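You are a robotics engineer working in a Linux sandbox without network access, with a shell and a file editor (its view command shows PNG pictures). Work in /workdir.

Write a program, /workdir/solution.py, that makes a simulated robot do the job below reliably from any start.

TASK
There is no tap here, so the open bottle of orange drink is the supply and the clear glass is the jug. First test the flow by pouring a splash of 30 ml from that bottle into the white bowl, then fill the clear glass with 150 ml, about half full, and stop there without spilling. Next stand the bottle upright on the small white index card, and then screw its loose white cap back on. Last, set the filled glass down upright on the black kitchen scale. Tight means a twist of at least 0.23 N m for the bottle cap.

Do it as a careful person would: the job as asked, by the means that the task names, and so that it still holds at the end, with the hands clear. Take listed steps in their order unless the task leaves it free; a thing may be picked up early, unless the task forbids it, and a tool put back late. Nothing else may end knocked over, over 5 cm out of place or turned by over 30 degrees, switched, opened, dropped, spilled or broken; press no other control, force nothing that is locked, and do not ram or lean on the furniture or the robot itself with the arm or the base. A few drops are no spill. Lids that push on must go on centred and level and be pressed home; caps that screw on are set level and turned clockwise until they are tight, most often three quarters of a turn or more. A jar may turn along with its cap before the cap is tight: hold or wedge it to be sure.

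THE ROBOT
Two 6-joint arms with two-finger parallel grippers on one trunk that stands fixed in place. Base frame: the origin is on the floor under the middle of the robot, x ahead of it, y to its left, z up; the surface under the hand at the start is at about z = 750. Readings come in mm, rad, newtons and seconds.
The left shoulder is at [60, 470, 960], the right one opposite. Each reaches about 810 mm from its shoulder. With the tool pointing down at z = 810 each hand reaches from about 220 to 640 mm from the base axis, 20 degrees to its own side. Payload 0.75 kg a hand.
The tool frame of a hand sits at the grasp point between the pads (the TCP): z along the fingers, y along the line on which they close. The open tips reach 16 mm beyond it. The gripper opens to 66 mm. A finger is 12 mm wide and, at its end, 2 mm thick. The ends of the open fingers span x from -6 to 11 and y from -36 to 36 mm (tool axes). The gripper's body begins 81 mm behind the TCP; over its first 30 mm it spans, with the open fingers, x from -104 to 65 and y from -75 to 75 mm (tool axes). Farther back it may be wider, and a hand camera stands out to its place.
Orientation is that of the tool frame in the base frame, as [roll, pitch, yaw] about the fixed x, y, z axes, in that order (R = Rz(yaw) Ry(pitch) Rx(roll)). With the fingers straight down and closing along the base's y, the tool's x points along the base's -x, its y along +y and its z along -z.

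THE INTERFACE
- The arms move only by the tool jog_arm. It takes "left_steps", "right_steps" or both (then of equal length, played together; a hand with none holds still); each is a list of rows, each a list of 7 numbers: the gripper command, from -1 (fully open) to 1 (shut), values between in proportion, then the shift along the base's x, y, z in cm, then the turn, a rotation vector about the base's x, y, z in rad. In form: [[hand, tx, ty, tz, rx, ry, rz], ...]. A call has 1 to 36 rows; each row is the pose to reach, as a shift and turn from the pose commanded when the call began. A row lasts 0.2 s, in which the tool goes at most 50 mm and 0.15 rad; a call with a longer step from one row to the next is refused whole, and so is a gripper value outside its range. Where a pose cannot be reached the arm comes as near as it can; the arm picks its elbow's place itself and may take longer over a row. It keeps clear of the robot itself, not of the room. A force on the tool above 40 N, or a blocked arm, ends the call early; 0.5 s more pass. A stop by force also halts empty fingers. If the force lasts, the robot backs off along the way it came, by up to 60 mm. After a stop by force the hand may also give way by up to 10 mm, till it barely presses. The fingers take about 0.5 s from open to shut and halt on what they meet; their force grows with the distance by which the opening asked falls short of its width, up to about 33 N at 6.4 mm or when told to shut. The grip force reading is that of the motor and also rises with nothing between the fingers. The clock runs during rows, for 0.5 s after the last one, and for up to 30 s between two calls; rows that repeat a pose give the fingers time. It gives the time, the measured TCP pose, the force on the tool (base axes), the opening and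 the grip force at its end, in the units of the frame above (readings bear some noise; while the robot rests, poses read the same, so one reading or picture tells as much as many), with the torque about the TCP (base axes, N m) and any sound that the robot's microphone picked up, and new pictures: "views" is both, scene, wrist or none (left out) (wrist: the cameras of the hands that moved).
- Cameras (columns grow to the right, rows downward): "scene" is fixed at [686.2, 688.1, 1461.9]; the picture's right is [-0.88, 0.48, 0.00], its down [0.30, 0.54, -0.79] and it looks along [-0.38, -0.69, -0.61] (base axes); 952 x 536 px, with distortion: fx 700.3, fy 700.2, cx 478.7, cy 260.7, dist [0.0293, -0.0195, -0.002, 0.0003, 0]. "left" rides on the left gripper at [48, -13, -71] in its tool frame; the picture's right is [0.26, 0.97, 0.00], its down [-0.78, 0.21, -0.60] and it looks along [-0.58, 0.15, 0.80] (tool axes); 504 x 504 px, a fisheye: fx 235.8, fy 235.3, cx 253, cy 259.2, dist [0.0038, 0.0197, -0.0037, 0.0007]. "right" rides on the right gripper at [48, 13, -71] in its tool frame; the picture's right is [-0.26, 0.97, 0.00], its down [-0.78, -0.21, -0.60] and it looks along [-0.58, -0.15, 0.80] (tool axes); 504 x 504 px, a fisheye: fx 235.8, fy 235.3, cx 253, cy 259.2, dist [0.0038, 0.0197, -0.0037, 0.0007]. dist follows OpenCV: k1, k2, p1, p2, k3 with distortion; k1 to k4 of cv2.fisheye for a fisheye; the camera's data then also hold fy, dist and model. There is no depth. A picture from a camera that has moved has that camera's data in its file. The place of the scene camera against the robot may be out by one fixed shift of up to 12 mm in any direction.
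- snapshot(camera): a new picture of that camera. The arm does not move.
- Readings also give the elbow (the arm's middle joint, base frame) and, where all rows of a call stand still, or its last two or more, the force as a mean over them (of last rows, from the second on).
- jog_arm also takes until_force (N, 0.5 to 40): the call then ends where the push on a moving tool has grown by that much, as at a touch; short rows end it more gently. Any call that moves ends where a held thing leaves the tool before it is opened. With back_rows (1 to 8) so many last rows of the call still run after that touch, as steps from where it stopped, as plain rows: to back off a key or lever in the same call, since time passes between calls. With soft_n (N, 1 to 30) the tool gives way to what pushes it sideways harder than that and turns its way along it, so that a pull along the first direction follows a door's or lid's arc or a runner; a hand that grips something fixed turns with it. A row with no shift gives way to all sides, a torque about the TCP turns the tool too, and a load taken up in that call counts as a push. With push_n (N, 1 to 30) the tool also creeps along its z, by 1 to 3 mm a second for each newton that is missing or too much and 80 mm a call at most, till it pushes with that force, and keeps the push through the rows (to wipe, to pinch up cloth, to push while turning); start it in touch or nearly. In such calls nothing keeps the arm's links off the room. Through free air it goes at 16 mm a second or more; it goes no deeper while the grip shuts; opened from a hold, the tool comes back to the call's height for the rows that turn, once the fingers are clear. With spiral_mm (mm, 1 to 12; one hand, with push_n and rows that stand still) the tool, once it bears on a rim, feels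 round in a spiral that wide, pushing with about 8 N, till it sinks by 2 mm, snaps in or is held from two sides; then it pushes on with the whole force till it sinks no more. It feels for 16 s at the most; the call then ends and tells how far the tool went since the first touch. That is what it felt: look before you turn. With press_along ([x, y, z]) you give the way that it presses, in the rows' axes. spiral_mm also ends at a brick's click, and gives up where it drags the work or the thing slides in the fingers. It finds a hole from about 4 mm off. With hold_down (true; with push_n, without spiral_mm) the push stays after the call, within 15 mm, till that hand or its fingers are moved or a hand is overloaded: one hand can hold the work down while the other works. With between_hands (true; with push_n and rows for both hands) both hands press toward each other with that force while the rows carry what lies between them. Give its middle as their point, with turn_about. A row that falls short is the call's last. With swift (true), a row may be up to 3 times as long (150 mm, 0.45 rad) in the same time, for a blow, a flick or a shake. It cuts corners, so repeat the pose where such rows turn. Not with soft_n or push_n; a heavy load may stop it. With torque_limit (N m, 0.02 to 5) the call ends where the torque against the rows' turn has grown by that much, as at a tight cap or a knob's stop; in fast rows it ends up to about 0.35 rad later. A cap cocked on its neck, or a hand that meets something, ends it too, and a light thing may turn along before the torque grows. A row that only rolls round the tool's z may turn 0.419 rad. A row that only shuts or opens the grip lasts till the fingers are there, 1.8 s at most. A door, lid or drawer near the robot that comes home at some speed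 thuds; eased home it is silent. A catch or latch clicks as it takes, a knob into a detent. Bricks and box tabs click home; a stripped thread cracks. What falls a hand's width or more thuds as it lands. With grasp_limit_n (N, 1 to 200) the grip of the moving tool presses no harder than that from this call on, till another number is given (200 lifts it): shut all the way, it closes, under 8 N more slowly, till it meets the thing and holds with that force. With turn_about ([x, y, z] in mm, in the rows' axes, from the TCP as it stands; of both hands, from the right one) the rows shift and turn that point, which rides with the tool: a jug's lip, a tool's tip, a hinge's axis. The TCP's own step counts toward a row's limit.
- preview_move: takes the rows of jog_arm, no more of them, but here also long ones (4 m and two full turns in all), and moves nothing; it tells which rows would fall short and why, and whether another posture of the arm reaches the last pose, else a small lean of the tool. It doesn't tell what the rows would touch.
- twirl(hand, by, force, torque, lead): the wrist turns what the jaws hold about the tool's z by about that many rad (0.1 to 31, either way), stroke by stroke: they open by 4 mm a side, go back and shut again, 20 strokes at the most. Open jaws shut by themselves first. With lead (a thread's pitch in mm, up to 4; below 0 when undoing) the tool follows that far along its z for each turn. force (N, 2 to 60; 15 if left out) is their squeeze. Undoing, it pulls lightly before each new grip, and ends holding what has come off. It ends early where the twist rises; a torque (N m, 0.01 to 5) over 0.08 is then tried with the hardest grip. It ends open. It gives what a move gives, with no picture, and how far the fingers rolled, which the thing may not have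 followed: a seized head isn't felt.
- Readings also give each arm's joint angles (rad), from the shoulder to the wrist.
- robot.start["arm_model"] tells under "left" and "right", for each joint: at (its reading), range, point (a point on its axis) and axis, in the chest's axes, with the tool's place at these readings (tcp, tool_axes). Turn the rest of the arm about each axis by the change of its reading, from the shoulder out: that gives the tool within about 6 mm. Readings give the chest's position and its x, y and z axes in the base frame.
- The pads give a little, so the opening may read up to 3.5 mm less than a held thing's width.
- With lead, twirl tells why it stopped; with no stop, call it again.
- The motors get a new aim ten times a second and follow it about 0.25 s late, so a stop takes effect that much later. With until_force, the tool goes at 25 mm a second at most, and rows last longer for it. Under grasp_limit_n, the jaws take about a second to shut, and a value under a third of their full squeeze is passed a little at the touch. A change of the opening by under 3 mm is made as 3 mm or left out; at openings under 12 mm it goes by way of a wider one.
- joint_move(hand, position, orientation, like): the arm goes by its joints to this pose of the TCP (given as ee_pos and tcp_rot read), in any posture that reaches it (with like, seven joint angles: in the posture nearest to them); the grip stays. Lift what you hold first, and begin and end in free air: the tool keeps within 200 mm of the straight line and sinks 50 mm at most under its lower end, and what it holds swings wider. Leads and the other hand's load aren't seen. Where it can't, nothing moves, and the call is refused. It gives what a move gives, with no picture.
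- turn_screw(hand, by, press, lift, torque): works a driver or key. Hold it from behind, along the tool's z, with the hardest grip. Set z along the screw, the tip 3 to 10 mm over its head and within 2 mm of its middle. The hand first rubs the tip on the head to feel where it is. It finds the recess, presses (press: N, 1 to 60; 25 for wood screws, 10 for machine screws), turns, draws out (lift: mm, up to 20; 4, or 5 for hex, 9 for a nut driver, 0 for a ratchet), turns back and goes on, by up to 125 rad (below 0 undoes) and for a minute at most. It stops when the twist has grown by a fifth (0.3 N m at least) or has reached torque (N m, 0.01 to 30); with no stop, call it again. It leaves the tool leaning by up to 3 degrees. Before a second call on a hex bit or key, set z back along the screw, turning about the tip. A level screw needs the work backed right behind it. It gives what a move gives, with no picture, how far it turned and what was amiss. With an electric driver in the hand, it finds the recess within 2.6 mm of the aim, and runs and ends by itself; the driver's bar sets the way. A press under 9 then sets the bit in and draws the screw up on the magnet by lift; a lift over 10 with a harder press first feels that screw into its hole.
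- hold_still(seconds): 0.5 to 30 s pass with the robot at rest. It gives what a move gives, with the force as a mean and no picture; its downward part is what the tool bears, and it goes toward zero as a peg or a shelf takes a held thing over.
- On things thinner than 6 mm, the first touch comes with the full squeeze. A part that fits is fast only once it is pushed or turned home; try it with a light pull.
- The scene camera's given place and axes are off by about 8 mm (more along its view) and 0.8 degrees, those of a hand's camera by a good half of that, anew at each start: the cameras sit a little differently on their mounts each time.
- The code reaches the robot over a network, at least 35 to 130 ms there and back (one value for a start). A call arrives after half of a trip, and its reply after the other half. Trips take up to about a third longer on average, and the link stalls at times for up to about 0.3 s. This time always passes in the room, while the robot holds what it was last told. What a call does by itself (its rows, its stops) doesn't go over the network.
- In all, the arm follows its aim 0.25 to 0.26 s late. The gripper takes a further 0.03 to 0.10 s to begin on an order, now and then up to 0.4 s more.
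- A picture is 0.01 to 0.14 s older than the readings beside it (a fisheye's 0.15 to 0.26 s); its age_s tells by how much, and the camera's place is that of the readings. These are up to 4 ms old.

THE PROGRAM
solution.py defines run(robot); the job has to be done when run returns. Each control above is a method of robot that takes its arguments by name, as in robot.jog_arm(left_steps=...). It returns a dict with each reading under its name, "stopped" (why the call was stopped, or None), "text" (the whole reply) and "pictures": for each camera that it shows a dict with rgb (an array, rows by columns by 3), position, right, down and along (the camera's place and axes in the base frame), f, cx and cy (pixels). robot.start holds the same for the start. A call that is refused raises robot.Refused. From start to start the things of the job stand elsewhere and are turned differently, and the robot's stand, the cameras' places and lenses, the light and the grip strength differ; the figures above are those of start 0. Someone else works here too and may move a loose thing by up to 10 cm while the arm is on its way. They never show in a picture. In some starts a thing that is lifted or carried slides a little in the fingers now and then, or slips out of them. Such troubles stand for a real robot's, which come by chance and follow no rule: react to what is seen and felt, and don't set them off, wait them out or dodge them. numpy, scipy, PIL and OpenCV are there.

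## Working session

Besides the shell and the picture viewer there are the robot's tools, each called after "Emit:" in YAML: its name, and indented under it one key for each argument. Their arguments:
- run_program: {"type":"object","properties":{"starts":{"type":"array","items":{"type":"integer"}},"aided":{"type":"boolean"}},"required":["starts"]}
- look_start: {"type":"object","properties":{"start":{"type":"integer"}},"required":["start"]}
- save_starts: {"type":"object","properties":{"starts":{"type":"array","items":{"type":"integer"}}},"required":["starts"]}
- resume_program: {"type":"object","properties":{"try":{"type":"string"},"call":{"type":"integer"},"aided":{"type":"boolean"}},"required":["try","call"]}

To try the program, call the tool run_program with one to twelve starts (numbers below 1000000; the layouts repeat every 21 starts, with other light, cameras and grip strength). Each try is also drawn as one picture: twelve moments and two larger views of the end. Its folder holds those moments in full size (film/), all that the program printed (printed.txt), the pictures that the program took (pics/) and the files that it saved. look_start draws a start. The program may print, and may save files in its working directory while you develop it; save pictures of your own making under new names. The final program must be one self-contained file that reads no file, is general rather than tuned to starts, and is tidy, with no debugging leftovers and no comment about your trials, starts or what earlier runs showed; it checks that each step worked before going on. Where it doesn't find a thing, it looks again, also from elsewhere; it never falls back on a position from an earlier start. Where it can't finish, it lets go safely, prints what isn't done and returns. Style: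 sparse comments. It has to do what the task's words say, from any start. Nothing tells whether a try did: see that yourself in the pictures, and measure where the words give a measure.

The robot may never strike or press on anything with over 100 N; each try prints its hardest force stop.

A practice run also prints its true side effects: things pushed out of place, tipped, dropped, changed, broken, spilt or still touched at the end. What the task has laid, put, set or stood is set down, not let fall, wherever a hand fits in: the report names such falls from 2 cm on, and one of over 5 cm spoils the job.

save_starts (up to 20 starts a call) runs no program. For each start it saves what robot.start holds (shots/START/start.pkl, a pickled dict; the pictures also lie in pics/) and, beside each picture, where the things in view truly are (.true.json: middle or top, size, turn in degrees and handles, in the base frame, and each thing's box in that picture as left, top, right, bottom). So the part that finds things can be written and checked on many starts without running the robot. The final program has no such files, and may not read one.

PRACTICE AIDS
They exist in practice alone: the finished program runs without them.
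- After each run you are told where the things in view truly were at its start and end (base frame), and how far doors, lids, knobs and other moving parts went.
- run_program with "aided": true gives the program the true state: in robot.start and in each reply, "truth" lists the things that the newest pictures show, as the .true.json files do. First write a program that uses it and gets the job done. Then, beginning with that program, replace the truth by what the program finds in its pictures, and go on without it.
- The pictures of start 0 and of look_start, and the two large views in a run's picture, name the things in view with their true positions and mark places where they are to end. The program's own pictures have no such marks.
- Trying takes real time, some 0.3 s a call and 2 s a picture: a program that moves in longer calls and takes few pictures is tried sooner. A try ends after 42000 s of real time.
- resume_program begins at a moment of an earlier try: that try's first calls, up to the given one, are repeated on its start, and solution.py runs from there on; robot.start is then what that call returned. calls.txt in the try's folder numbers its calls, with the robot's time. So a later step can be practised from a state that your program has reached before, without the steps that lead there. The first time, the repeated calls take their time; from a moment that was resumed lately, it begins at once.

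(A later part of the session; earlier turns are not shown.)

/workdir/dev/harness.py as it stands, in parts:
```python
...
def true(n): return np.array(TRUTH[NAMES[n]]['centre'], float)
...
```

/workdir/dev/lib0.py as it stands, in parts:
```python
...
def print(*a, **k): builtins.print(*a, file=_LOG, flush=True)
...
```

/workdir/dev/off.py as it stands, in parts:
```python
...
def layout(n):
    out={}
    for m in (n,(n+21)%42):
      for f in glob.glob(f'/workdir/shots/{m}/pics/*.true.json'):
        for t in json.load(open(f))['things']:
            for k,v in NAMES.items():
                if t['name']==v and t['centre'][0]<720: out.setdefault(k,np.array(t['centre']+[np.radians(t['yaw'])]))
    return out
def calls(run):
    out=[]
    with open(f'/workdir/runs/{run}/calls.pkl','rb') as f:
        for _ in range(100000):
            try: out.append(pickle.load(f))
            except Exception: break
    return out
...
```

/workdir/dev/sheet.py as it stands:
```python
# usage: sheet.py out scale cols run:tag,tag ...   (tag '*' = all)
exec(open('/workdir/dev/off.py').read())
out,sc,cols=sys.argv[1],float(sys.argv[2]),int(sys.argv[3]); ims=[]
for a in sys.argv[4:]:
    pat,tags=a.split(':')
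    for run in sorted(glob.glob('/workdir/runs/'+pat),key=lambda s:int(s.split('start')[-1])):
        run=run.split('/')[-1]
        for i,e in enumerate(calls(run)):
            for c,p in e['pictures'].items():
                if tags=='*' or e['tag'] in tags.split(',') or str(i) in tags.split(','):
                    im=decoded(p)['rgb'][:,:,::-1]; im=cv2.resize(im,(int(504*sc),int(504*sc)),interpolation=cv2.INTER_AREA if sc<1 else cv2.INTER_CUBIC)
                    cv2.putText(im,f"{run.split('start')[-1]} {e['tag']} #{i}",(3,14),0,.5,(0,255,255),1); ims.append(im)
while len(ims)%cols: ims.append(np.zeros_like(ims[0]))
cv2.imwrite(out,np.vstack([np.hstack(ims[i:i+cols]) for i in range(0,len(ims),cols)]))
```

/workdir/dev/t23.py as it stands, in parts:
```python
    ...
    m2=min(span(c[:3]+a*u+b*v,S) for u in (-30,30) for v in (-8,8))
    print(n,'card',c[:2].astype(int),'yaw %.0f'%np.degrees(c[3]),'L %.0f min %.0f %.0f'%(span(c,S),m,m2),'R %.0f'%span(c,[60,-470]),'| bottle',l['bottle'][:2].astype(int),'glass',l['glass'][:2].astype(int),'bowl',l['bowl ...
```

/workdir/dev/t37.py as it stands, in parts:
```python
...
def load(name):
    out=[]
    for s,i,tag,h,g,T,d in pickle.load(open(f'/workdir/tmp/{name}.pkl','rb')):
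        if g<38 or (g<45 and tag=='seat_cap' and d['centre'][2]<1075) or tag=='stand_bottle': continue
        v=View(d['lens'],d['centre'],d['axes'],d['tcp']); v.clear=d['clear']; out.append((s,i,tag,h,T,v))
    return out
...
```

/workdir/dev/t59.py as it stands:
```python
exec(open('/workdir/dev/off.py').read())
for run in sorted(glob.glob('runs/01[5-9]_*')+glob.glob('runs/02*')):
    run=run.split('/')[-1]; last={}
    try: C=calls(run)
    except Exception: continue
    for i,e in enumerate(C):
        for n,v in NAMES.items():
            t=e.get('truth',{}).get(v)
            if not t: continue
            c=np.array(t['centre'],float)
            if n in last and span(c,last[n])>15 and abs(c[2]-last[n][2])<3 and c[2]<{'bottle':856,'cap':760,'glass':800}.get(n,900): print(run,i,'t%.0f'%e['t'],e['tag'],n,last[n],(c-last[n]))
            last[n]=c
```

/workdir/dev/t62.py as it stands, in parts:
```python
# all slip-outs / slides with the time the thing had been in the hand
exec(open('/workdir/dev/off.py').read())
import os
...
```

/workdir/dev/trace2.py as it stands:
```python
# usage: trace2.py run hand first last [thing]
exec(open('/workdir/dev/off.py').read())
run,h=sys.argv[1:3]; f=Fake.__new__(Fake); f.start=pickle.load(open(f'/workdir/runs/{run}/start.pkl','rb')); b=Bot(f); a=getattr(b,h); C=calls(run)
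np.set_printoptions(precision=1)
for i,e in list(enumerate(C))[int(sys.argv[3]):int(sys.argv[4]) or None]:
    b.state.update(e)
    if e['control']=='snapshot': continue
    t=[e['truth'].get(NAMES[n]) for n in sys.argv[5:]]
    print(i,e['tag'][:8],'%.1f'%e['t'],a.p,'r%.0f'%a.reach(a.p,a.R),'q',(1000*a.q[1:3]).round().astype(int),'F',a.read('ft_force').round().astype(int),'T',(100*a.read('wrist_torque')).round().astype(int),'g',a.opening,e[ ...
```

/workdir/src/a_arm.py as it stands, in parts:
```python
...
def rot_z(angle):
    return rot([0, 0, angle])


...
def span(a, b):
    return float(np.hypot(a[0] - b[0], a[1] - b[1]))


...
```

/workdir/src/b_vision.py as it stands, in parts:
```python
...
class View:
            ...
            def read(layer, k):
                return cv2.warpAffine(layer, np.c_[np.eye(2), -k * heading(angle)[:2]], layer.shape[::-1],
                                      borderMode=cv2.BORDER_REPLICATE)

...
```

```bash
cd /workdir; grep -v "  held" runs/023_start0/log.txt | sed -n '/DID stand/,$p' | cut -c1-260 | grep -v "off_neck" | head -50;  python3 dev/trace2.py 023_start0 right 0 0 bottle cap | awk '$3>296' | cut -c1-230 | head -24
```

```text
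DID stand the bottle on the card 198.4 bottle[469,-202,854]y-22t0 cap[380,-90,757]y-90t0 card[471,-206,751]y90t0 bowl[384,306,784]y13t0 glass[443,183,796]y180t0 scale[314,36,759]y92t0
STOOD spot [0. 0. 0.] to_left [10.7  5.1  0. ]
  find take_cap cap 1.0 [376.9 -88.6 771.2] up [-0.2 -0.6] d 10.97
  find take_cap cap 0.9 [377.6 -87.8 768.1] up [ 0.5 -0.4] d 1.07
set_opening[0]  216.7 r [380.1 -84.5 772.1] F [0, -1, 8] Tz 0.01 g 39.6 bottle[469,-202,854]y-22t0 cap[381,-91,758]y-90t0
  find hold_bottle bottle 0.88 [ 478.9 -199.7  939.5] up [-1.8  0.5] d 4.08
  find hold_bottle bottle 0.86 [ 479.9 -199.   942.6] up [-1.4 -0.2] d 1.22
stretch[]  257.8 l [ 472.8 -189.5  916.4] F [-9, 14, 7] Tz -0.03 g 65.9 bottle[469,-202,854]y-22t0 cap[443,-433,1100]y-144t1
  find hold_bottle bottle 0.88 [ 478.5 -198.2  943.3] up [-0.8  0.2] d 1.56
stretch[]  259.3 l [ 473.8 -190.5  923. ] F [2, -2, -2] Tz -0.04 g 65.9 bottle[469,-202,854]y-22t0 cap[443,-433,1100]y-144t1
  find hold_bottle bottle 0.85 [ 477.5 -198.7  944.8] up [-1.5  0.5] d 1.18
set_opening[0]  261.7 l [ 473.8 -190.9  926.1] F [-3, 2, 0] Tz -0.05 g 51.8 bottle[471,-202,854]y-22t0 cap[443,-433,1100]y-144t1
  find seat_cap bottle 0.73 [ 466.6 -196.8  935.2] up [-2.9  1.2] d 4.18
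  ring-cap [ -0.6  -0.6 -36.9] true [  2.   -1.  -53.5]
lower[957, 3] True 284.1 r [ 470.2 -196.2  979.2] F [8, 6, 1] Tz 0.05 g 39.6 bottle[471,-203,854]y-22t1 cap[469,-199,964]y-139t1
set_opening[58]  286.7 r [ 469.8 -196.5  978.5] F [14, 11, 3] Tz 0.01 g 57.7 bottle[472,-203,854]y-22t1 cap[404,-126,757]y-152t180
  find tighten_cap cap 0.97 [ 467.1 -201.9  950.7] up [ 0.2 -1.6] d 5.41
  find tighten_cap cap 0.8 [ 471.1 -206.9  947.9] up [-1.2 -1.1] d 7.56
set_opening[0]  301.4 r [ 473.5 -200.7  959.1] F [-15, -8, 16] Tz 0.08 g 35.5 bottle[473,-203,854]y-22t0 cap[404,-126,757]y-152t180
set_opening[58]  304.4 r [ 474.9 -202.2  959.1] F [2, 1, 1] Tz 0.01 g 58.1 bottle[472,-204,855]y-23t1 cap[404,-126,757]y-152t180
  find tighten_cap cap 0.85 [ 472.5 -207.   947.9] up [-1.5 -0.7] d 1.01
STOP 313.0 tighten_cap stopped in row 3 (right hand): the force on the tool passed its limit at 40 N (the readings are from after the
STOP 316.6 tighten_cap stopped in row 4 (right hand): the force on the tool passed its limit at 42 N (the readings are from after the
TROUBLE Trouble tighten_cap the right arm was stopped: stopped in row 4 (right hand): the force on the tool passed its limit at 42 N (the readings are from after the stop) (hand on the other arm); the commanded pose is now the measured one
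set_opening[66]  325.4 l [ 475.4 -190.5  934.1] F [0, -2, -1] Tz 0.07 g 65.9 bottle[473,-203,854]y-22t0 cap[404,-126,757]y-152t180
stretch[]  337.3 l [ 444.6 -134.5  939.5] F [9, -15, -8] Tz -0.11 g 65.9 bottle[473,-203,854]y-22t0 cap[404,-126,757]y-152t180
lf.right, self.take_cap, self.screw_on)
    ~~~~~~~~~~^^^^^^^^^^^^^^^^^^^^^^^^^^^^^^^^^^^^^^^^^^
  File "solution.py", line 1060, in carry
    return use()
  File "solution.py", line 1448, in screw_on
    self.tighten_cap(first - last)
    ~~~~~~~~~~~~~~~~^^^^^^^^^^^^^^
  File "solution.py", line 1574, in g
    try: return f(self, *a, **k)
                ~^^^^^^^^^^^^^^^
  File "solution.py", line 1433, in tighten_cap
    arm.line(top + self.cap_grip(initial), initial, step=6, within=2)
    ~~~~~~~~^^^^^^^^^^^^^^^^^^^^^^^^^^^^^^^^^^^^^^^^^^^^^^^^^^^^^^^^^
  File "solution.py", line 255, in line
    raise Trouble(f'the {self.name} arm was stopped: {stopped}')
<run_path>.Trouble: the right arm was stopped: stopped in row 4 (right hand): the force on the tool passed its limit at 42 N (the readings are from after the stop) (hand on the other arm); the commanded pose is now the measured one

real minutes 7.85
186 tighten_ 296.3 [ 471.8 -199.6  960.5] r525 q [ 468 1241] F [ 9  7 19] T [-27 108   6] g 58.5 1.6  [472, -203, 855] y-22 t1 [404, -126, 757] y-152 t180
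187 tighten_ 297.5 [ 471.3 -200.   960.3] r522 q [ 457 1260] F [ 9  8 26] T [-43 113  11] g 58.5 2.2  [472, -203, 855] y-22 t1 [404, -126, 757] y-152 t180
188 tighten_ 298.6 [ 469.5 -201.5  959.5] r522 q [ 456 1264] F [ 2  4 22] T [31 41 -7] g 58.1 1.1  [471, -203, 855] y-22 t1 [404, -126, 757] y-152 t180
189 tighten_ 299.8 [ 471.9 -200.1  960.8] r523 q [ 457 1258] F [-21 -10  16] T [  5  85 -11] g 58.8 2.9  [472, -203, 855] y-22 t1 [404, -126, 757] y-152 t180
190 tighten_ 301.4 [ 473.5 -200.7  959.1] r523 q [ 461 1257] F [-15  -8  16] T [-5 63 -3] g 35.5 32.9  [473, -203, 854] y-22 t0 [404, -126, 757] y-152 t180
191 tighten_ 302.4 [ 473.8 -200.5  959.1] r523 q [ 461 1257] F [12  9 19] T [-14  70  -1] g 35.5 32.5  [473, -203, 854] y-22 t0 [404, -126, 757] y-152 t180
192 tighten_ 304.4 [ 474.9 -202.2  959.1] r523 q [ 461 1257] F [2 1 1] T [-22  15   0] g 58.1 0.1  [472, -204, 855] y-23 t1 [404, -126, 757] y-152 t180
193 tighten_ 305.6 [ 474.4 -203.5  968.4] r528 q [ 461 1225] F [-4 -2 -9] T [ 30 -30  -5] g 58.5 0.1  [473, -204, 854] y-22 t0 [404, -126, 757] y-152 t180
194 tighten_ 306.5 [ 477.5 -205.4  975.7] r531 q [ 459 1204] F [-3 -1 -9] T [  6 -27  -4] g 58.5 0.0  [473, -204, 854] y-22 t0 [404, -126, 757] y-152 t180
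195 tighten_ 307.7 [ 471.2 -203.9  960.6] r528 q [ 480 1220] F [16  8 24] T [-32  95   9] g 58.5 0.1  [473, -204, 854] y-22 t0 [404, -126, 757] y-152 t180
196 tighten_ 308.9 [ 472.2 -198.6  969.9] r529 q [ 464 1216] F [ 1  0 -9] T [-5 -4  2] g 58.5 0.1  [473, -204, 854] y-22 t0 [404, -126, 757] y-152 t180
197 tighten_ 309.9 [ 473.8 -203.2  972.1] r529 q [ 459 1216] F [11  8 -4] T [ 26 -29   1] g 58.5 0.0  [473, -204, 854] y-22 t0 [404, -126, 757] y-152 t180
199 tighten_ 311.8 [ 472.7 -203.9  961. ] r525 q [ 464 1246] F [ 7  4 33] T [-43 139  17] g 59.2 2.3  [473, -203, 854] y-22 t0 [404, -126, 757] y-152 t180
200 tighten_ 313.0 [ 472.3 -204.5  962.3] r523 q [ 457 1253] F [-9 -7 -4] T [ 23 -25  -4] g 58.5 0.1 stopped in row 3 (right hand): the force on the tool passed  [473, -203, 854] y-22 t0 [404, -126, 757] y-152 t180
201 tighten_ 313.8 [ 472.8 -204.2  962.3] r523 q [ 457 1253] F [14 10 16] T [-30  80   3] g 58.8 0.7  [473, -203, 854] y-22 t0 [404, -126, 757] y-152 t180
202 tighten_ 315.4 [ 473.1 -203.4  961.7] r523 q [ 457 1255] F [-2 -4 34] T [-21 162  20] g 59.6 2.8  [473, -203, 854] y-22 t0 [404, -126, 757] y-152 t180
203 tighten_ 316.6 [ 472.4 -203.8  962.2] r523 q [ 456 1255] F [-10  -6  -2] T [ 16 -22  -1] g 58.5 0.5 stopped in row 4 (right hand): the force on the tool passed  [473, -203, 854] y-22 t0 [404, -126, 757] y-152 t180
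204 hands_of 317.4 [ 472.7 -203.6  961.7] r523 q [ 457 1255] F [11  6 18] T [-19  99   6] g 58.8 1.9  [473, -203, 854] y-22 t0 [404, -126, 757] y-152 t180
205 hands_of 318.6 [ 472.  -205.6  994.7] r538 q [ 452 1152] F [  0   0 -10] T [ 22 -29   2] g 58.5 0.0  [473, -203, 854] y-22 t0 [404, -126, 757] y-152 t180
206 hands_of 319.5 [ 470.6 -206.4  998.7] r539 q [ 445 1150] F [ 2  1 -8] T [ 26 -30   1] g 58.5 0.1  [473, -203, 854] y-22 t0 [404, -126, 757] y-152 t180
207 hands_of 323.7 [ 447.6 -431.8 1101.3] r513 q [  91 1321] F [20  2  8] T [ 12 -23   2] g 58.5 0.1  [473, -203, 854] y-22 t0 [404, -126, 757] y-152 t180
208 hands_of 325.4 [ 447.3 -431.8 1100.6] r512 q [  91 1323] F [17  2  8] T [ 12 -19   4] g 58.5 0.2  [473, -203, 854] y-22 t0 [404, -126, 757] y-152 t180
209 hands_of 326.1 [ 447.  -431.9 1101.4] r512 q [  89 1323] F [17  2  7] T [  9 -18   6] g 58.5 0.1  [473, -203, 854] y-22 t0 [404, -126, 757] y-152 t180
210 hands_of 330.3 [ 446.4 -431.9 1101.6] r512 q [  87 1325] F [14  2  4] T [ 12 -15   4] g 58.5 0.0  [473, -203, 854] y-22 t0 [404, -126, 757] y-152 t180
```

View /workdir/start0/pics/000_scene.png

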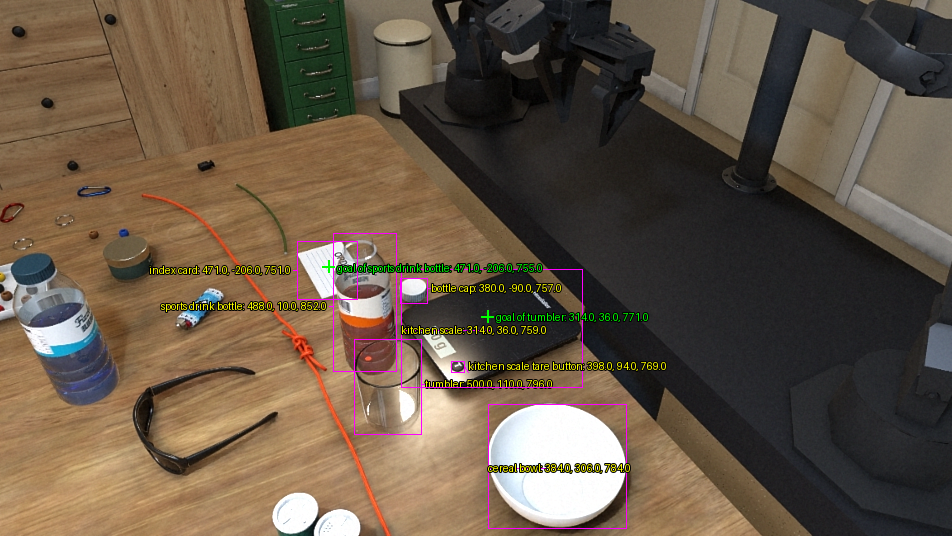

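```bash
cd /workdir; cat > dev/t63.py <<'EOF'
exec(open('/workdir/dev/off.py').read())
S=np.array([60,470,0]); SR=np.array([60,-470,0])
for n in range(21):
    L=layout(n); c=L['card']
    sh=np.array([(a,b,0) for a in range(-28,29) for b in range(-4,5)])@rot_z(c[3]).T+c[:3]
    print(n,'card',c[:2].round(),'yaw %.0f'%np.degrees(c[3]),'L %.0f'%span(c,S),'best %.0f'%min(span(s,S) for s in sh),'R %.0f'%span(c,SR),'| bottle',L['bottle'][:2].round(),'d %.0f'%span(c,L['bottle']),'cap',L['cap'][:2].round(),'d %.0f'%span(c,L['cap']),'scale d %.0f'%span(c,L['scale']), 'glass',L['glass'][:2].round(),'bowl',L['bowl'][:2].round())
EOF
python3 dev/t63.py; python3 - <<'EOF'
import json,glob
for f in glob.glob('/workdir/shots/4/pics/*scene*.true.json'):
    d=json.load(open(f)); print(d.keys()); 
    for t in d['things']:
        if 'card' in t['name']: print(t)
    print({k:v for k,v in d.items() if k!='things'})
EOF
```

```text
0 card [ 471. -206.] yaw 90 L 791 best 765 R 488 | bottle [488.  10.] d 217 cap [380. -90.] d 147 scale d 288 glass [500. 110.] bowl [384. 306.]
1 card [ 480. -200.] yaw -90 L 791 best 765 R 499 | bottle [504. -92.] d 111 cap [ 380. -140.] d 117 scale d 297 glass [512.  10.] bowl [391. 302.]
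2 card [ 496. -176.] yaw -75 L 779 best 752 R 526 | bottle [493. -27.] d 149 cap [380. -90.] d 144 scale d 294 glass [488. 177.] bowl [347. 347.]
3 card [ 527. -141.] yaw 92 L 769 best 744 R 571 | bottle [539.  12.] d 153 cap [430. -40.] d 140 scale d 307 glass [536. 209.] bowl [369. 358.]
4 card [ 545. -216.] yaw 94 L 840 best 814 R 547 | bottle [561. -68.] d 149 cap [ 430. -140.] d 138 scale d 297 glass [552.  79.] bowl [474. 212.]
5 card [ 501. -176.] yaw -88 L 782 best 756 R 530 | bottle [505. -25.] d 151 cap [380. -90.] d 148 scale d 322 glass [481.  66.] bowl [436. 287.]
6 card [ 476. -203.] yaw -16 L 791 best 768 R 494 | bottle [482. -35.] d 168 cap [380. -90.] d 148 scale d 317 glass [487.  79.] bowl [385. 287.]
7 card [ 532. -135.] yaw 3 L 767 best 748 R 579 | bottle [543.  34.] d 169 cap [430. -40.] d 139 scale d 302 glass [543. 183.] bowl [447. 344.]
8 card [ 480. -200.] yaw -90 L 791 best 765 R 499 | bottle [499. -95.] d 107 cap [ 380. -140.] d 117 scale d 275 glass [497.  17.] bowl [391. 320.]
9 card [ 547. -183.] yaw 100 L 815 best 788 R 565 | bottle [560. -40.] d 144 cap [430. -90.] d 149 scale d 332 glass [532.  61.] bowl [528. 340.]
10 card [ 530. -150.] yaw -90 L 778 best 753 R 569 | bottle [545. -39.] d 112 cap [430. -90.] d 117 scale d 288 glass [523. 130.] bowl [463. 281.]
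11 card [ 553. -183.] yaw -96 L 818 best 795 R 570 | bottle [554.  -6.] d 177 cap [430. -90.] d 154 scale d 302 glass [540.  90.] bowl [488. 333.]
12 card [ 476. -255.] yaw -44 L 836 best 808 R 468 | bottle [481. -28.] d 227 cap [ 380. -140.] d 150 scale d 314 glass [490.  94.] bowl [338. 252.]
13 card [ 477. -167.] yaw -92 L 761 best 736 R 515 | bottle [494.   0.] d 168 cap [380. -90.] d 124 scale d 287 glass [490. 126.] bowl [412. 361.]
14 card [ 476. -197.] yaw -62 L 786 best 758 R 498 | bottle [484. -39.] d 158 cap [380. -90.] d 144 scale d 312 glass [504. 136.] bowl [347. 278.]
15 card [ 480. -100.] yaw -90 L 708 best 683 R 560 | bottle [510.  10.] d 114 cap [380. -40.] d 117 scale d 275 glass [506. 189.] bowl [416. 350.]
16 card [ 480. -150.] yaw -90 L 749 best 724 R 528 | bottle [510. -40.] d 114 cap [380. -90.] d 117 scale d 275 glass [499.  81.] bowl [343. 316.]
17 card [ 525. -142.] yaw -145 L 769 best 764 R 569 | bottle [537.  33.] d 175 cap [430. -40.] d 139 scale d 317 glass [548. 156.] bowl [410. 394.]
18 card [ 480. -150.] yaw -90 L 749 best 724 R 528 | bottle [508.   5.] d 158 cap [380. -90.] d 117 scale d 259 glass [503. 121.] bowl [388. 385.]
19 card [ 480. -149.] yaw 93 L 748 best 722 R 529 | bottle [491.   7.] d 156 cap [380. -40.] d 148 scale d 315 glass [499. 132.] bowl [420. 397.]
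20 card [ 473. -246.] yaw 152 L 827 best 801 R 470 | bottle [496. -29.] d 218 cap [ 380. -140.] d 141 scale d 309 glass [515.  80.] bowl [384. 258.]
dict_keys(['time_s', 'things'])
{'name': 'index card', 'centre': [545.0, -216.0, 751.0], 'size': [127.0, 76.0, 2.0], 'yaw': 94.0, 'tilt': 0, 'foot_top_z': [750.0, 752.0], 'box': [478, 383, 559, 480]}
{'time_s': 0.0}
```

```bash
cd /workdir; sed -n '/DID stand/,$p' runs/023_start7/log.txt | cut -c1-200 | head -42; echo; tail -42 runs/023_start9/log.txt | cut -c1-170 | head -18; python3 dev/trace2.py 023_start9 right 0 0 glass | tail -12 | cut -c1-180
```

```text
DID stand the bottle on the card 245.8 bottle[534,-133,854]y20t0 cap[430,-40,757]y-90t0 card[532,-135,751]y3t0 bowl[447,344,784]y-22t0 glass[543,183,796]y89t0 scale[345,102,759]y84t0
STOOD spot [0. 0. 0.] to_left [  8.7 -32.9   0. ]
  find take_cap cap 0.98 [422.1 -27.7 767.5] up [-3.5  2.1] d 25.82
  find take_cap cap 0.97 [424.  -26.2 765.5] up [-4.   2.3] d 2.5
set_opening[0]  265.3 r [423.6 -28.5 772.8] F [-5, -8, 8] Tz 0.08 g 39.7 bottle[534,-133,854]y20t0 cap[431,-40,758]y-90t0
  held take_cap cap 0.89 at [2.9 0.7 6.3] axis [-38.7  -0.  -42.3]
  find hold_bottle bottle 0.79 [ 532.7 -134.3  932. ] up [-1.5  1.3] d 5.72
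  find hold_bottle bottle 0.84 [ 534.8 -135.9  939.3] up [-0.4  0.3] d 2.59
stretch[]  299.6 l [ 530.  -128.7  922.7] F [1, -2, 4] Tz -0.1 g 65.7 bottle[534,-133,854]y20t0 cap[450,-430,1090]y-110t40
  find hold_bottle bottle 0.76 [ 534.9 -134.2  940.3] up [-0.5  0.3] d 1.7
set_opening[0]  301.7 l [ 530.  -128.7  923. ] F [0, 1, 5] Tz 0.11 g 49.9 bottle[534,-133,854]y20t0 cap[450,-430,1090]y-110t40
  find seat_cap bottle 0.8 [ 540.7 -126.7  941.7] up [-1.   2.8] d 26.65
  held seat_cap cap 0.85 at [2.2 0.9 7.1] axis [-38.5  -0.4 -42.4]
  held seat_cap neck 0.97 at [46.8  0.7 47.7] axis [-39.2   0.7 -41.8]
  held seat_cap cap 0.9 at [2.8 1.4 6.2] axis [-38.6  -0.5 -42.4]
  held seat_cap neck 1.0 at [30.   3.  39.1] axis [-39.1   0.6 -41.9]
  ring-cap [  1.2   2.4 -42.8] true [ -4.    3.  -42.5]
lower[944, 3] True 321.6 r [ 535.1 -121.5  977.4] F [2, 3, -3] Tz -0.05 g 39.7 bottle[535,-133,854]y21t0 cap[541,-128,964]y-102t2
  held seat_cap cap 0.89 at [2.5 1.1 6.7] axis [-38.6  -0.3 -42.3]
  held seat_cap cap 0.89 at [2.7 1.3 6.4] axis [-38.6  -0.4 -42.3]
  held seat_cap cap 0.89 at [2.6 1.2 6.5] axis [-38.7  -0.4 -42.3]
  held seat_cap neck 0.98 at [25.4 -3.4 30.2] axis [-39.2   0.8 -41.8]
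  off_neck [ 0.6 -4.6  0. ] true [ -6.   -5.  -32.5] cap[541,-128,964]y-102t2 bottle[535,-133,854]y21t0
lower[947, 3] True 334.8 r [ 532.1 -127.7  979. ] F [-3, -2, -2] Tz -0.04 g 39.7 bottle[534,-133,854]y21t0 cap[539,-134,965]y-103t4
  held seat_cap cap 0.89 at [2.4 0.9 7.9] axis [-37.4  -0.6 -43.4]
  held seat_cap cap 0.89 at [3.  1.1 7. ] axis [-37.7  -0.6 -43.2]
  held seat_cap cap 0.89 at [1.8 0.7 8.7] axis [-37.2  -0.7 -43.5]
  held seat_cap neck 0.88 at [23.8  1.4 32.6] axis [-39.5   0.3 -41.5]
  off_neck [0.6 0.8 0. ] true [ -5.    1.  -33.5] cap[539,-134,965]y-103t4 bottle[534,-133,854]y21t0
lower[948, 3] True 346.8 r [ 535.1 -123.2  979. ] F [0, 0, -3] Tz -0.0 g 39.7 bottle[535,-133,854]y21t0 cap[543,-130,966]y-103t6
  held seat_cap cap 0.89 at [2.2 0.6 8.4] axis [-37.7  -0.3 -43.1]
  held seat_cap cap 0.93 at [ 0.8 -0.3 10.2] axis [-37.6  -0.3 -43.3]
  held seat_cap cap 0.89 at [2.3 0.6 8.2] axis [-37.8  -0.2 -43.1]
  held seat_cap neck 0.69 at [33.3 -0.9 21.9] axis [-37.1  -0.  -43.6]
  off_neck [-13.3  -6.7   0. ] true [ -8.   -3.  -34.5] cap[543,-130,966]y-103t6 bottle[535,-133,854]y21t0
lower[948, 3] True 359.4 r [ 519.3 -131.7  975.7] F [2, 0, -1] Tz 0.03 g 39.7 bottle[535,-133,854]y21t0 cap[528,-139,963]y-103t10
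  held seat_cap cap 0.77 at [3.6 0.8 6.5] axis [-36.   -0.3 -44.6]
  held seat_cap cap 0.77 at [5.3 0.9 4.2] axis [-36.5  -0.2 -44.2]
  held seat_cap cap 0.78 at [2.8 0.7 7.6] axis [-35.7  -0.3 -44.9]
  held seat_cap neck 0.54 at [39.8  5.9 13.4] axis [-37.7  -0.1 -43.1]
  off_neck [-23.2  -3.6   0. ] true [  7.    6.  -31.5] cap[528,-139,963]y-103t10 bottle[535,-133,854]y21t0
lower[945, 3] True 374.1 r [ 495.1 -137.3  974.6] F [0, -1, -3] Tz -0.04 g 39.7 bottle[535,-133,854]y22t0 cap[503,-145,961]y-103t11

  find take_bottle bottle 0.78 [573.9 -21.  931.2] up [3.1 0.9] d 1.09
  find take_bottle bottle 0.79 [572.6 -24.3 931.1] up [1.2 1.6] d 3.61
set_opening[0]  45.7 l [564.8 -23.9 934.9] F [1, -1, 4] Tz -0.08 g 35.5 bottle[560,-42,852]y-90t1
  held take_bottle bottle 0.74 at [-3.1  0.4  9.5] axis [57.2  0.9 -4. ]
pick_up[42]  48.9 l [575.3 -40.4 984.1] F [-5, 6, -9] Tz 0.07 g 34.6 bottle[570,-56,900]y-90t1
  held take_bottle bottle 0.74 at [-4.9  0.4  9.6] axis [57.2 -0.1 -3.6]
stretch[]  63.7 l [ 346.4   88.9 1063.3] F [3, -9, -10] Tz 0.01 g 34.6 bottle[343,77,982]y-48t2
hoist[1060]  63.7 l [ 346.4   88.9 1063.3] F [3, -9, -10] Tz 0.01 g 34.6 bottle[343,77,982]y-48t2
  held hoist_bottle bottle 0.68 at [-4.9  0.5  9.3] axis [57.1 -0.2 -4.1]
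  held pour bottle 0.67 at [-4.6  0.3  8.9] axis [57.1 -0.2 -4.3]
  find pour bowl 0.81 [520.4 371.1 813.8] up [0.1 2.2] d 33.52
  find pour bowl 0.68 [526.2 365.9 810.8] up [1.3 1.6] d 7.76
  find pour bowl 0.67 [525.9 365.2 812.7] up [1.2 1.3] d 0.67
  gauge B 49 81.1 ml 0.0 tilt 69.45 69 g 34.6 wall 115
  gauge B 51 84.7 ml 0.0 tilt 69.6 69 g 34.6 wall 121
DRY bowl point [-4.6  0.3  8.9] axis [57.1 -0.  -4.3] g 34.6 q [ 0.5  0.4  2.4 -2.3  1.2 -1.5] bottle[496,446,910]y-44t69 bowl[528,340,784]y87t0
  held pour bottle 0.67 at [-4.2  0.3  8.4] axis [57.2 -0.1 -3.4]
  find pour glass 0.88 [536.5  86.3 838.3] up [1.  1.1] d 38.86
58 pour 99.9 [ 450.8 -429.7 1104.6] r515 q [  94 1306] F [12  1  5] T [-11  21  -2] g 65.9 0.1  [532, 61, 796] y6 t0
60 watch_gl 104.4 [492.8  -2.4 993. ] r509 q [ 511 1342] F [-7 -7  3] T [-22  22  32] g 65.9 0.1  [532, 61, 796] y6 t0
61 watch_gl 105.6 [500.3   4.4 973.3] r510 q [ 560 1340] F [-12 -11   2] T [-21  19  39] g 65.9 0.1  [532, 61, 796] y6 t0
62 watch_gl 106.5 [501.2   4.7 976.6] r512 q [ 560 1325] F [-16 -11   0] T [ 16 -21 -31] g 65.9 0.2  [532, 61, 796] y6 t0
64 watch_gl 109.1 [497.8 -31.7 860.2] r464 q [ 667 1597] F [2 3 4] T [-33 -13 -31] g 65.9 0.0  [488, -1, 796] y5 t0
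65 watch_gl 111.2 [505.3 -22.2 855.1] r467 q [ 719 1581] F [-13 -13  28] T [-10  93   5] g 65.9 0.0  [493, 6, 796] y1 t0
66 watch_gl 113.4 [504.5 -21.7 855.7] r467 q [ 717 1581] F [-1 -1 28] T [ 36 110  10] g 65.9 0.1  [493, 6, 796] y1 t0
67 watch_gl 115.5 [500.9 -21.  855.8] r465 q [ 709 1587] F [-5 -4 30] T [ 79 122  35] g 65.9 0.1  [491, 6, 797] y1 t3
68 watch_gl 117.7 [499.9 -22.3 856.1] r465 q [ 702 1592] F [-8  0 30] T [ 22 121 -36] g 65.9 0.0  [490, 5, 798] y1 t4
69 pour 122.7 [499.6 -22.2 856.1] r465 q [ 702 1592] F [-9 -2 31] T [ 20 130 -39] g 65.9 0.1  [490, 5, 798] y1 t4
70 pour 126.4 [487.3 -43.  997.3] r462 q [ 379 1604] F [11  9 -5] T [5 8 1] g 65.9 0.0  [492, 7, 796] y3 t0
71 pour 131.2 [ 451.  -435.4 1104.7] r515 q [  93 1307] F [ 1  1 -9] T [ 14 -38   6] g 65.9 0.0  [492, 7, 796] y3 t0
```

```bash
cd /workdir; cat > dev/t64.py <<'EOF'
exec(open('/workdir/dev/off.py').read())
import os,collections
for r in sorted(glob.glob('/workdir/runs/0[12]*')):
    run=r.split('/')[-1]
    if not os.path.exists(r+'/calls.pkl') or int(run[:3])<16: continue
    out=[(i,e['tag']) for i,e in enumerate(calls(run)) if 'left' in e['pictures'] and e['left_grip_force']>12 and e['left_grip_width']>42]
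    if out: print(run,out[:8])
EOF
python3 dev/t64.py; python3 dev/t59.py 2>&1 | tail -8 | cut -c1-250
```

```text
017_start1 [(123, 'hover'), (133, 'down')]
019_start22 [(110, 'hold_bottle'), (134, 'seat_cap'), (135, 'seat_cap'), (176, '')]
019_start24 [(116, 'hold_bottle'), (142, 'seat_cap'), (144, 'seat_cap')]
017_start12 17 t33 take_bottle glass [490.  94. 796.] [-15.  30.   0.]
020_start49 119 t198 take_bottle bottle [532.  43. 852.] [ 3. 15.  0.]
021_start25 550 t654 tighten_cap bottle [ 530. -203.  856.] [  7. -15.  -2.]
021_start25 565 t675 tighten_cap bottle [ 530. -221.  854.] [-26. -25.   0.]
023_start0 66 t107 pour glass [500. 110. 796.] [-57.  73.   0.]
023_start4 248 t455 hold_bottle bottle [ 537. -190.  854.] [ 30. -41.   0.]
023_start7 325 t480 take_cap bottle [ 535. -133.  854.] [19. -6.  0.]
023_start9 64 t109 watch_glass glass [532.  61. 796.] [-44. -62.   0.]
```

```bash
cd /workdir; python3 dev/sheet.py view/a.png 0.9 3 019_start22:134,135 019_start24:142,144 017_start1:123,133; python3 dev/trace2.py 023_start0 right 52 72 glass | cut -c1-150;  python3 dev/trace2.py 023_start0 left 62 82 glass | cut -c1-150; grep -n "glass" runs/023_start0/log.txt | grep find | head -12 | cut -c1-120
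```

```text
52 watch_gl 86.3 [469.1  16.3 807.1] r483 q [ 826 1494] F [-11  -9   8] T [-34 -14 -21] g 65.9 0.2  [500, 110, 796] y180 t0
53 watch_gl 87.3 [467.4  15.5 806.5] r481 q [ 820 1503] F [ 14  12 -12] T [18  4 25] g 65.9 0.0  [500, 110, 796] y180 t0
54 watch_gl 88.2 [467.   17.2 808.4] r482 q [ 820 1499] F [-10  -9   5] T [-28  -9 -29] g 65.9 0.0  [500, 110, 796] y180 t0
56 pour 90.1 [467.4  17.7 809.2] r482 q [ 820 1497] F [-7 -7  6] T [-30  -6 -26] g 65.9 0.1  [500, 110, 796] y180 t0
58 pour 92.0 [466.5  18.5 809.2] r482 q [ 820 1497] F [-6 -6  6] T [-27  -9 -19] g 65.9 0.1  [500, 110, 796] y180 t0
59 pour 93.0 [466.5  18.5 809.2] r482 q [ 820 1497] F [-5 -4  6] T [-26 -10 -20] g 65.9 0.1  [500, 110, 796] y180 t0
60 dry 94.1 [466.2  18.7 808.5] r483 q [ 822 1496] F [-6 -5  5] T [-23  -9 -19] g 65.9 0.2  [500, 110, 796] y180 t0
62 dry 97.9 [466.6  19.1 809.2] r483 q [ 822 1494] F [-4 -4  6] T [-15  -6 -13] g 65.9 0.1  [500, 110, 796] y180 t0
65 pour 103.1 [466.4  18.9 808. ] r483 q [ 824 1494] F [-3 -3  3] T [-14  -6 -10] g 65.9 0.1  [500, 110, 796] y180 t0
66 pour 107.3 [ 451.5    5.2 1004.9] r485 q [ 419 1485] F [11 10 -4] T [ 9 -2 -8] g 65.9 0.0  [443, 183, 796] y180 t0
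67 pour 111.6 [ 449.1 -431.8 1105.7] r515 q [  89 1309] F [  1   2 -10] T [ 16 -40   2] g 65.9 0.0  [443, 183, 796] y180 t0
69 put_back 113.9 [ 449.5 -432.6 1106.3] r515 q [  89 1307] F [ 3  1 -7] T [ 12 -36   4] g 65.9 0.0  [443, 183, 796] y180 t0
70 put_back 116.3 [ 449.4 -433.  1107.4] r515 q [  87 1306] F [ 4  1 -5] T [  0 -21  -2] g 65.9 0.1  [443, 183, 796] y180 t0
71 put_back 117.2 [ 449.  -433.  1107.4] r515 q [  87 1306] F [ 4  1 -5] T [ -5 -22   1] g 65.9 0.1  [443, 183, 796] y180 t0
62 dry 97.9 [509.  144.2 952.9] r381 q [ 515 1981] F [ 0 -1  2] T [-53  63  -5] g 34.8 32.6  [500, 110, 796] y180 t0
65 pour 103.1 [ 508.  129. 1059.] r399 q [ 264 1901] F [ 5 -4  1] T [  7  37 -18] g 34.8 32.4  [500, 110, 796] y180 t0
66 pour 107.3 [ 507.1  128.7 1058. ] r398 q [ 264 1904] F [ 2 -2  0] T [  2  34 -12] g 34.8 32.9  [443, 183, 796] y180 t0
67 pour 111.6 [ 506.9  128.9 1056.6] r398 q [ 265 1906] F [2 0 0] T [  0  24 -11] g 34.8 32.8  [443, 183, 796] y180 t0
69 put_back 113.9 [ 489.9   22.5 1061.3] r464 q [ 447 1597] F [-10  16  -3] T [  0 -31  25] g 34.8 32.5  [443, 183, 796] y180 t0
70 put_back 116.3 [486.6  22.1 958.4] r450 q [ 637 1667] F [ 2 -3  2] T [ 17  52 -21] g 34.8 31.8  [443, 183, 796] y180 t0
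71 put_back 117.2 [486.7  22.1 953.4] r450 q [ 648 1667] F [ 2 -2  3] T [ 17  53 -20] g 34.8 32.3  [443, 183, 796] y180 t0
72 put_back 118.2 [486.2  21.8 950. ] r450 q [ 656 1667] F [ 3 -3  2] T [ 15  55 -21] g 34.8 32.4  [443, 183, 796] y180 t0
73 put_back 119.2 [486.1  22.4 946.3] r449 q [ 663 1669] F [ 3 -2  2] T [ 18  52 -21] g 34.8 33.0  [443, 183, 796] y180 t0
74 put_back 120.2 [485.2  21.6 944. ] r449 q [ 670 1669] F [-4  7  5] T [ 26  55 -19] g 34.8 32.4  [443, 183, 796] y180 t0
75 put_back 121.1 [485.7  21.3 944.4] r449 q [ 675 1669] F [ 1 -1  6] T [ 34  54 -19] g 34.8 32.4  [443, 183, 796] y180 t0
76 put_back 122.1 [485.8  21.6 943.7] r449 q [ 677 1669] F [-8 10  9] T [ 37  41 -30] g 34.8 32.5  [443, 183, 796] y180 t0
77 put_back 123.1 [484.3  20.  943.9] r450 q [ 679 1667] F [0 3 4] T [ -2  43 -24] g 34.8 32.4  [443, 183, 796] y180 t0
78 put_back 125.5 [484.3  20.  943.9] r450 q [ 679 1667] F [1 0 1] T [ 0 11 -7] g 44.8 0.2  [443, 183, 796] y180 t0
79 put_back 127.1 [484.3  20.  943.9] r450 q [ 679 1667] F [ 1 -1  1] T [ 0 17 -4] g 65.9 0.2  [443, 183, 796] y180 t0
80 put_back 128.7 [418.2  43.3 980.2] r398 q [ 471 1908] F [  8 -13  -8] T [ 10  35 -38] g 65.9 0.0  [443, 183, 796] y180 t0
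81 put_back 129.7 [417.3  44.  986.6] r398 q [ 457 1908] F [ 0  3 -9] T [  2 -18  -1] g 65.9 0.2  [443, 183, 796] y180 t0
3:  find survey glass 0.94 [486.9 121.3 847.9] up [0.5 2.6] d 122.71
20:  find pour glass 0.99 [499.3 121.6 844.3] up [-1.5 -0.5] d 12.41
21:  find watch_glass glass 0.83 [498.6 102.1 846.8] up [-0.4 -1.6] d 19.56
23:  find pour glass 0.77 [496.9 122.7 846.2] up [-1.7  0.3] d 2.62
```

View /workdir/view/a.png

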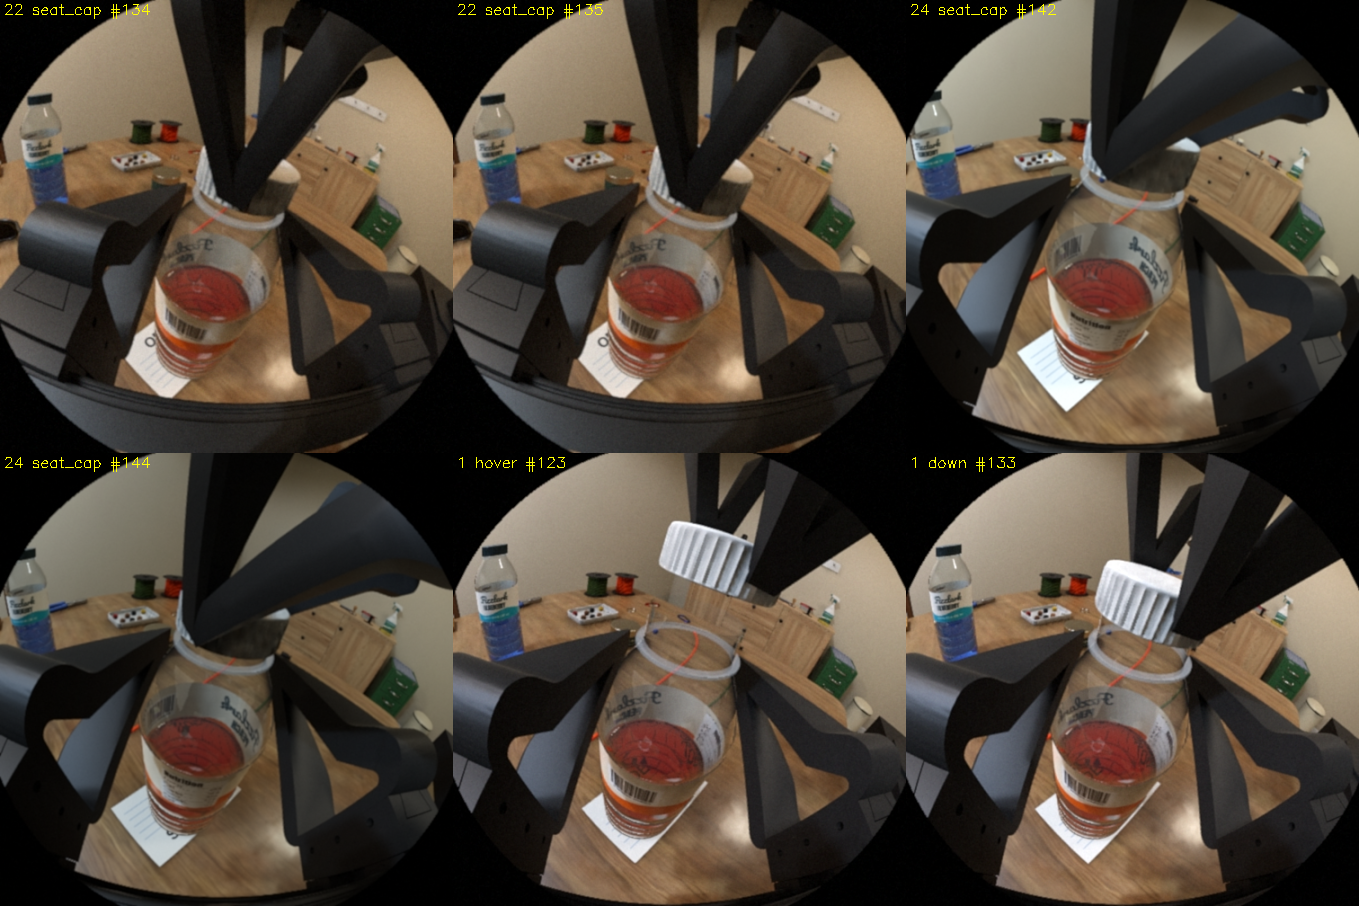

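```bash
cd /workdir; grep -h "off_neck\|find seat_cap\|find take_cap\|ring-cap" runs/023_start{1,2,4,12,19,25,36}/log.txt | cut -c1-130; ls dev | tr '\n' ' '; grep -l off_neck dev/t*.py
```

```text
  find take_cap cap 1.0 [ 375.8 -141.2  768.1] up [-0.1 -0.6] d 13.16
  find take_cap cap 0.9 [ 377.1 -140.1  765.5] up [-0.5  0.1] d 1.69
  find seat_cap bottle 0.8 [ 478.1 -199.1  938.5] up [-2.9 -4.3] d 6.0
  ring-cap [ -1.    1.7 -43.7] true [ -1.    0.  -46.5]
  off_neck [ 1.5 -6.2  0. ] true [  1.   -7.  -31.5] cap[483,-192,964]y-120t1 bottle[484,-199,855]y79t1
  off_neck [1.5 0.2 0. ] true [  1.    0.  -32.5] cap[483,-199,964]y-119t0 bottle[484,-199,854]y80t0
  off_neck [ 0.9 -0.8  0. ] true [ -1.   -1.  -31.5] cap[485,-197,964]y-119t1 bottle[484,-198,855]y80t1
  off_neck [2.1 1.3 0. ] true [  1.    2.  -31.5] cap[483,-200,964]y-119t1 bottle[484,-198,855]y80t1
  off_neck [ 1.1 -1.9  0. ] true [  0.   -2.  -33.5] cap[484,-197,965]y-119t2 bottle[484,-199,854]y81t1
  off_neck [2.9 0.1 0. ] true [  2.   -1.  -32.5] cap[483,-198,964]y-119t3 bottle[485,-199,854]y81t1
  find take_cap cap 0.9 [374.7 -87.  766.8] up [-1.1 -0.2] d 14.95
  find take_cap cap 0.8 [373.4 -85.7 764.6] up [-1.6  0.1] d 1.8
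  find seat_cap bottle 0.69 [ 490.4 -170.4  941.8] up [-5.4  0. ] d 9.21
  ring-cap [ -2.3   0.3 -39.3] true [ -3.    0.  -44.5]
  off_neck [ 1.5 -2.9  0. ] true [  0.   -4.  -32.5] cap[496,-171,964]y-117t1 bottle[496,-175,854]y20t0
  find take_cap cap 1.0 [ 424.3 -140.7  769. ] up [-1.6 -0.5] d 52.11
  find take_cap cap 0.76 [ 424.1 -141.3  767.2] up [-1.5 -0.3] d 0.61
  find take_cap cap 0.92 [ 426.6 -142.4  765.6] up [-1.5 -0.6] d 2.73
  find seat_cap bottle 0.81 [ 534.7 -189.7  934.8] up [-1.9 -2.5] d 0.99
  ring-cap [  1.3  -0.1 -43.5] true [ -2.    0.  -42.5]
  off_neck [-1.5 -4.4  0. ] true [ -4.   -4.  -32.5] cap[540,-184,964]y-125t1 bottle[536,-188,854]y-7t1
  find take_cap cap 1.0 [ 368.4 -142.2  769.3] up [ 0.6 -1.5] d 19.28
  find take_cap cap 0.92 [ 376.6 -144.1  765.6] up [ 1.4 -1.4] d 8.38
  find seat_cap bottle 0.81 [ 443.  -237.   934.9] up [-1.5 -2.2] d 34.78
  ring-cap [  1.2  -0.5 -46.2] true [  0.   -2.  -42.5]
  off_neck [-1.1 -6.2  0. ] true [ -2.   -7.  -32.5] cap[453,-233,964]y-136t1 bottle[451,-240,854]y-104t0
  off_neck [0.9 0.6 0. ] true [  0.    0.  -32.5] cap[451,-240,964]y-136t0 bottle[451,-240,854]y-104t0
  off_neck [ 0.8 -0.8  0. ] true [  1.   -1.  -31.5] cap[451,-239,963]y-136t2 bottle[452,-240,854]y-103t0
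  off_neck [ 1.2 -1.1  0. ] true [  1.   -1.  -31.5] cap[450,-239,963]y-136t3 bottle[451,-240,854]y-103t0
  off_neck [ 1.5 -0.3  0. ] true [  2.    0.  -31.5] cap[450,-240,963]y-136t4 bottle[452,-240,854]y-103t0
  off_neck [ 2.8 -0.1  0. ] true [  2.    0.  -31.5] cap[449,-240,963]y-136t6 bottle[451,-240,854]y-103t0
  find take_cap cap 0.99 [371.3 -34.4 773.8] up [-0.9 -1.7] d 34.08
  find take_cap cap 0.66 [373.6 -34.2 766.6] up [-1.3 -0.4] d 2.37
  find seat_cap bottle 0.76 [ 474.1 -142.3  933.9] up [-3.  -1.6] d 9.62
  ring-cap [  1.5  -0.5 -43.2] true [ -1.   -2.  -41.5]
  off_neck [-0.8 -5.5  0. ] true [ -3.   -6.  -32.5] cap[481,-142,964]y-130t1 bottle[478,-148,854]y-12t1
  off_neck [3.6 0.6 0. ] true [  0.    0.  -31.5] cap[479,-149,964]y-130t0 bottle[479,-149,855]y-12t1
  off_neck [1.8 0.3 0. ] true [ -2.   -1.  -31.5] cap[481,-148,964]y-130t1 bottle[479,-149,855]y-12t1
  find take_cap cap 1.0 [ 426.2 -140.4  770.1] up [-0.6 -0.5] d 78.11
  find take_cap cap 0.81 [ 424.2 -141.3  766.7] up [-1.3 -0.4] d 2.23
  find take_cap cap 0.92 [ 426.7 -142.4  766. ] up [-1.2 -0.6] d 2.74
  find seat_cap bottle 0.72 [ 536.6 -184.1  931.3] up [-1.1  0.1] d 5.6
  ring-cap [ -0.5   0.3 -42.8] true [ -4.    0.  -42.5]
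  off_neck [-3.1 -4.2  0. ] true [ -5.   -4.  -32.5] cap[541,-181,964]y-132t0 bottle[536,-185,854]y-2t0
  off_neck [4.1 0.3 0. ] true [  1.    0.  -32.5] cap[535,-185,964]y-131t1 bottle[536,-185,854]y-2t0
  off_neck [-1.2 -1.1  0. ] true [ -3.   -1.  -32.5] cap[539,-184,964]y-131t0 bottle[536,-185,854]y-2t0
  find take_cap cap 0.66 [377.7 -39.9 765.5] up [-0.1 -1.1] d 11.46
  find take_cap cap 0.99 [379.5 -41.8 766.5] up [ 1.  -2.4] d 2.59
  find seat_cap bottle 0.68 [ 477.6 -103.3  935.9] up [-0.6 -2.6] d 15.23
  ring-cap [ -0.3  -0.5 -37.6] true [ -1.   -1.  -40.5]
  off_neck [-1.1 -6.3  0. ] true [ -1.   -7.  -34.5] cap[480,-99,966]y-133t2 bottle[479,-106,854]y-96t0
  off_neck [6.2 2.2 0. ] true [  3.    0.  -32.5] cap[477,-106,964]y-133t1 bottle[480,-106,854]y-95t1
  off_neck [-6.2 -3.3  0. ] true [ -7.   -4.  -34.5] cap[487,-102,966]y-133t0 bottle[480,-106,854]y-95t1
  off_neck [5.2 1.9 0. ] true [  3.    0.  -34.5] cap[477,-106,967]y-132t1 bottle[480,-106,855]y-95t1
  off_neck [4.4 2.  0. ] true [  1.    0.  -31.5] cap[480,-106,964]y-132t2 bottle[481,-106,855]y-94t1
build.py cam.py crop.py e1.py e2.py e3.py e4.py e5.py e6.py e7.py e8.py ed.py f1.py f2.py f3.py f4.py f5.py f6.py f7.py fake.py fakepour.py fitk.py harness.py lay.py lay.txt lib0.py log.py med_left.npy med_right.npy mont.py off.py plot.py sheet.py short.py t1.py t10.py t11.py t12.py t13.py t14.py t15.py t16.py t17.py t18.py t19.py t2.py t20.py t21.py t22.py t23.py t24.py t25.py t26.py t27.py t28.py t29.py t3.py t30.py t31.py t32.py t33.py t34.py t35.py t36.py t37.py t38.py t39.py t4.py t40.py t41.py t42.py t43.py t44.py t45.py t46.py t47.py t48.py t49.py t5.py t50.py t51.py t52.py t53.py t54.py t55.py t56.py t57.py t58.py t59.py t6.py t60.py t61.py t62.py t63.py t64.py t7.py t8.py t9.py tab.py trace.py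 trace2.py 
```

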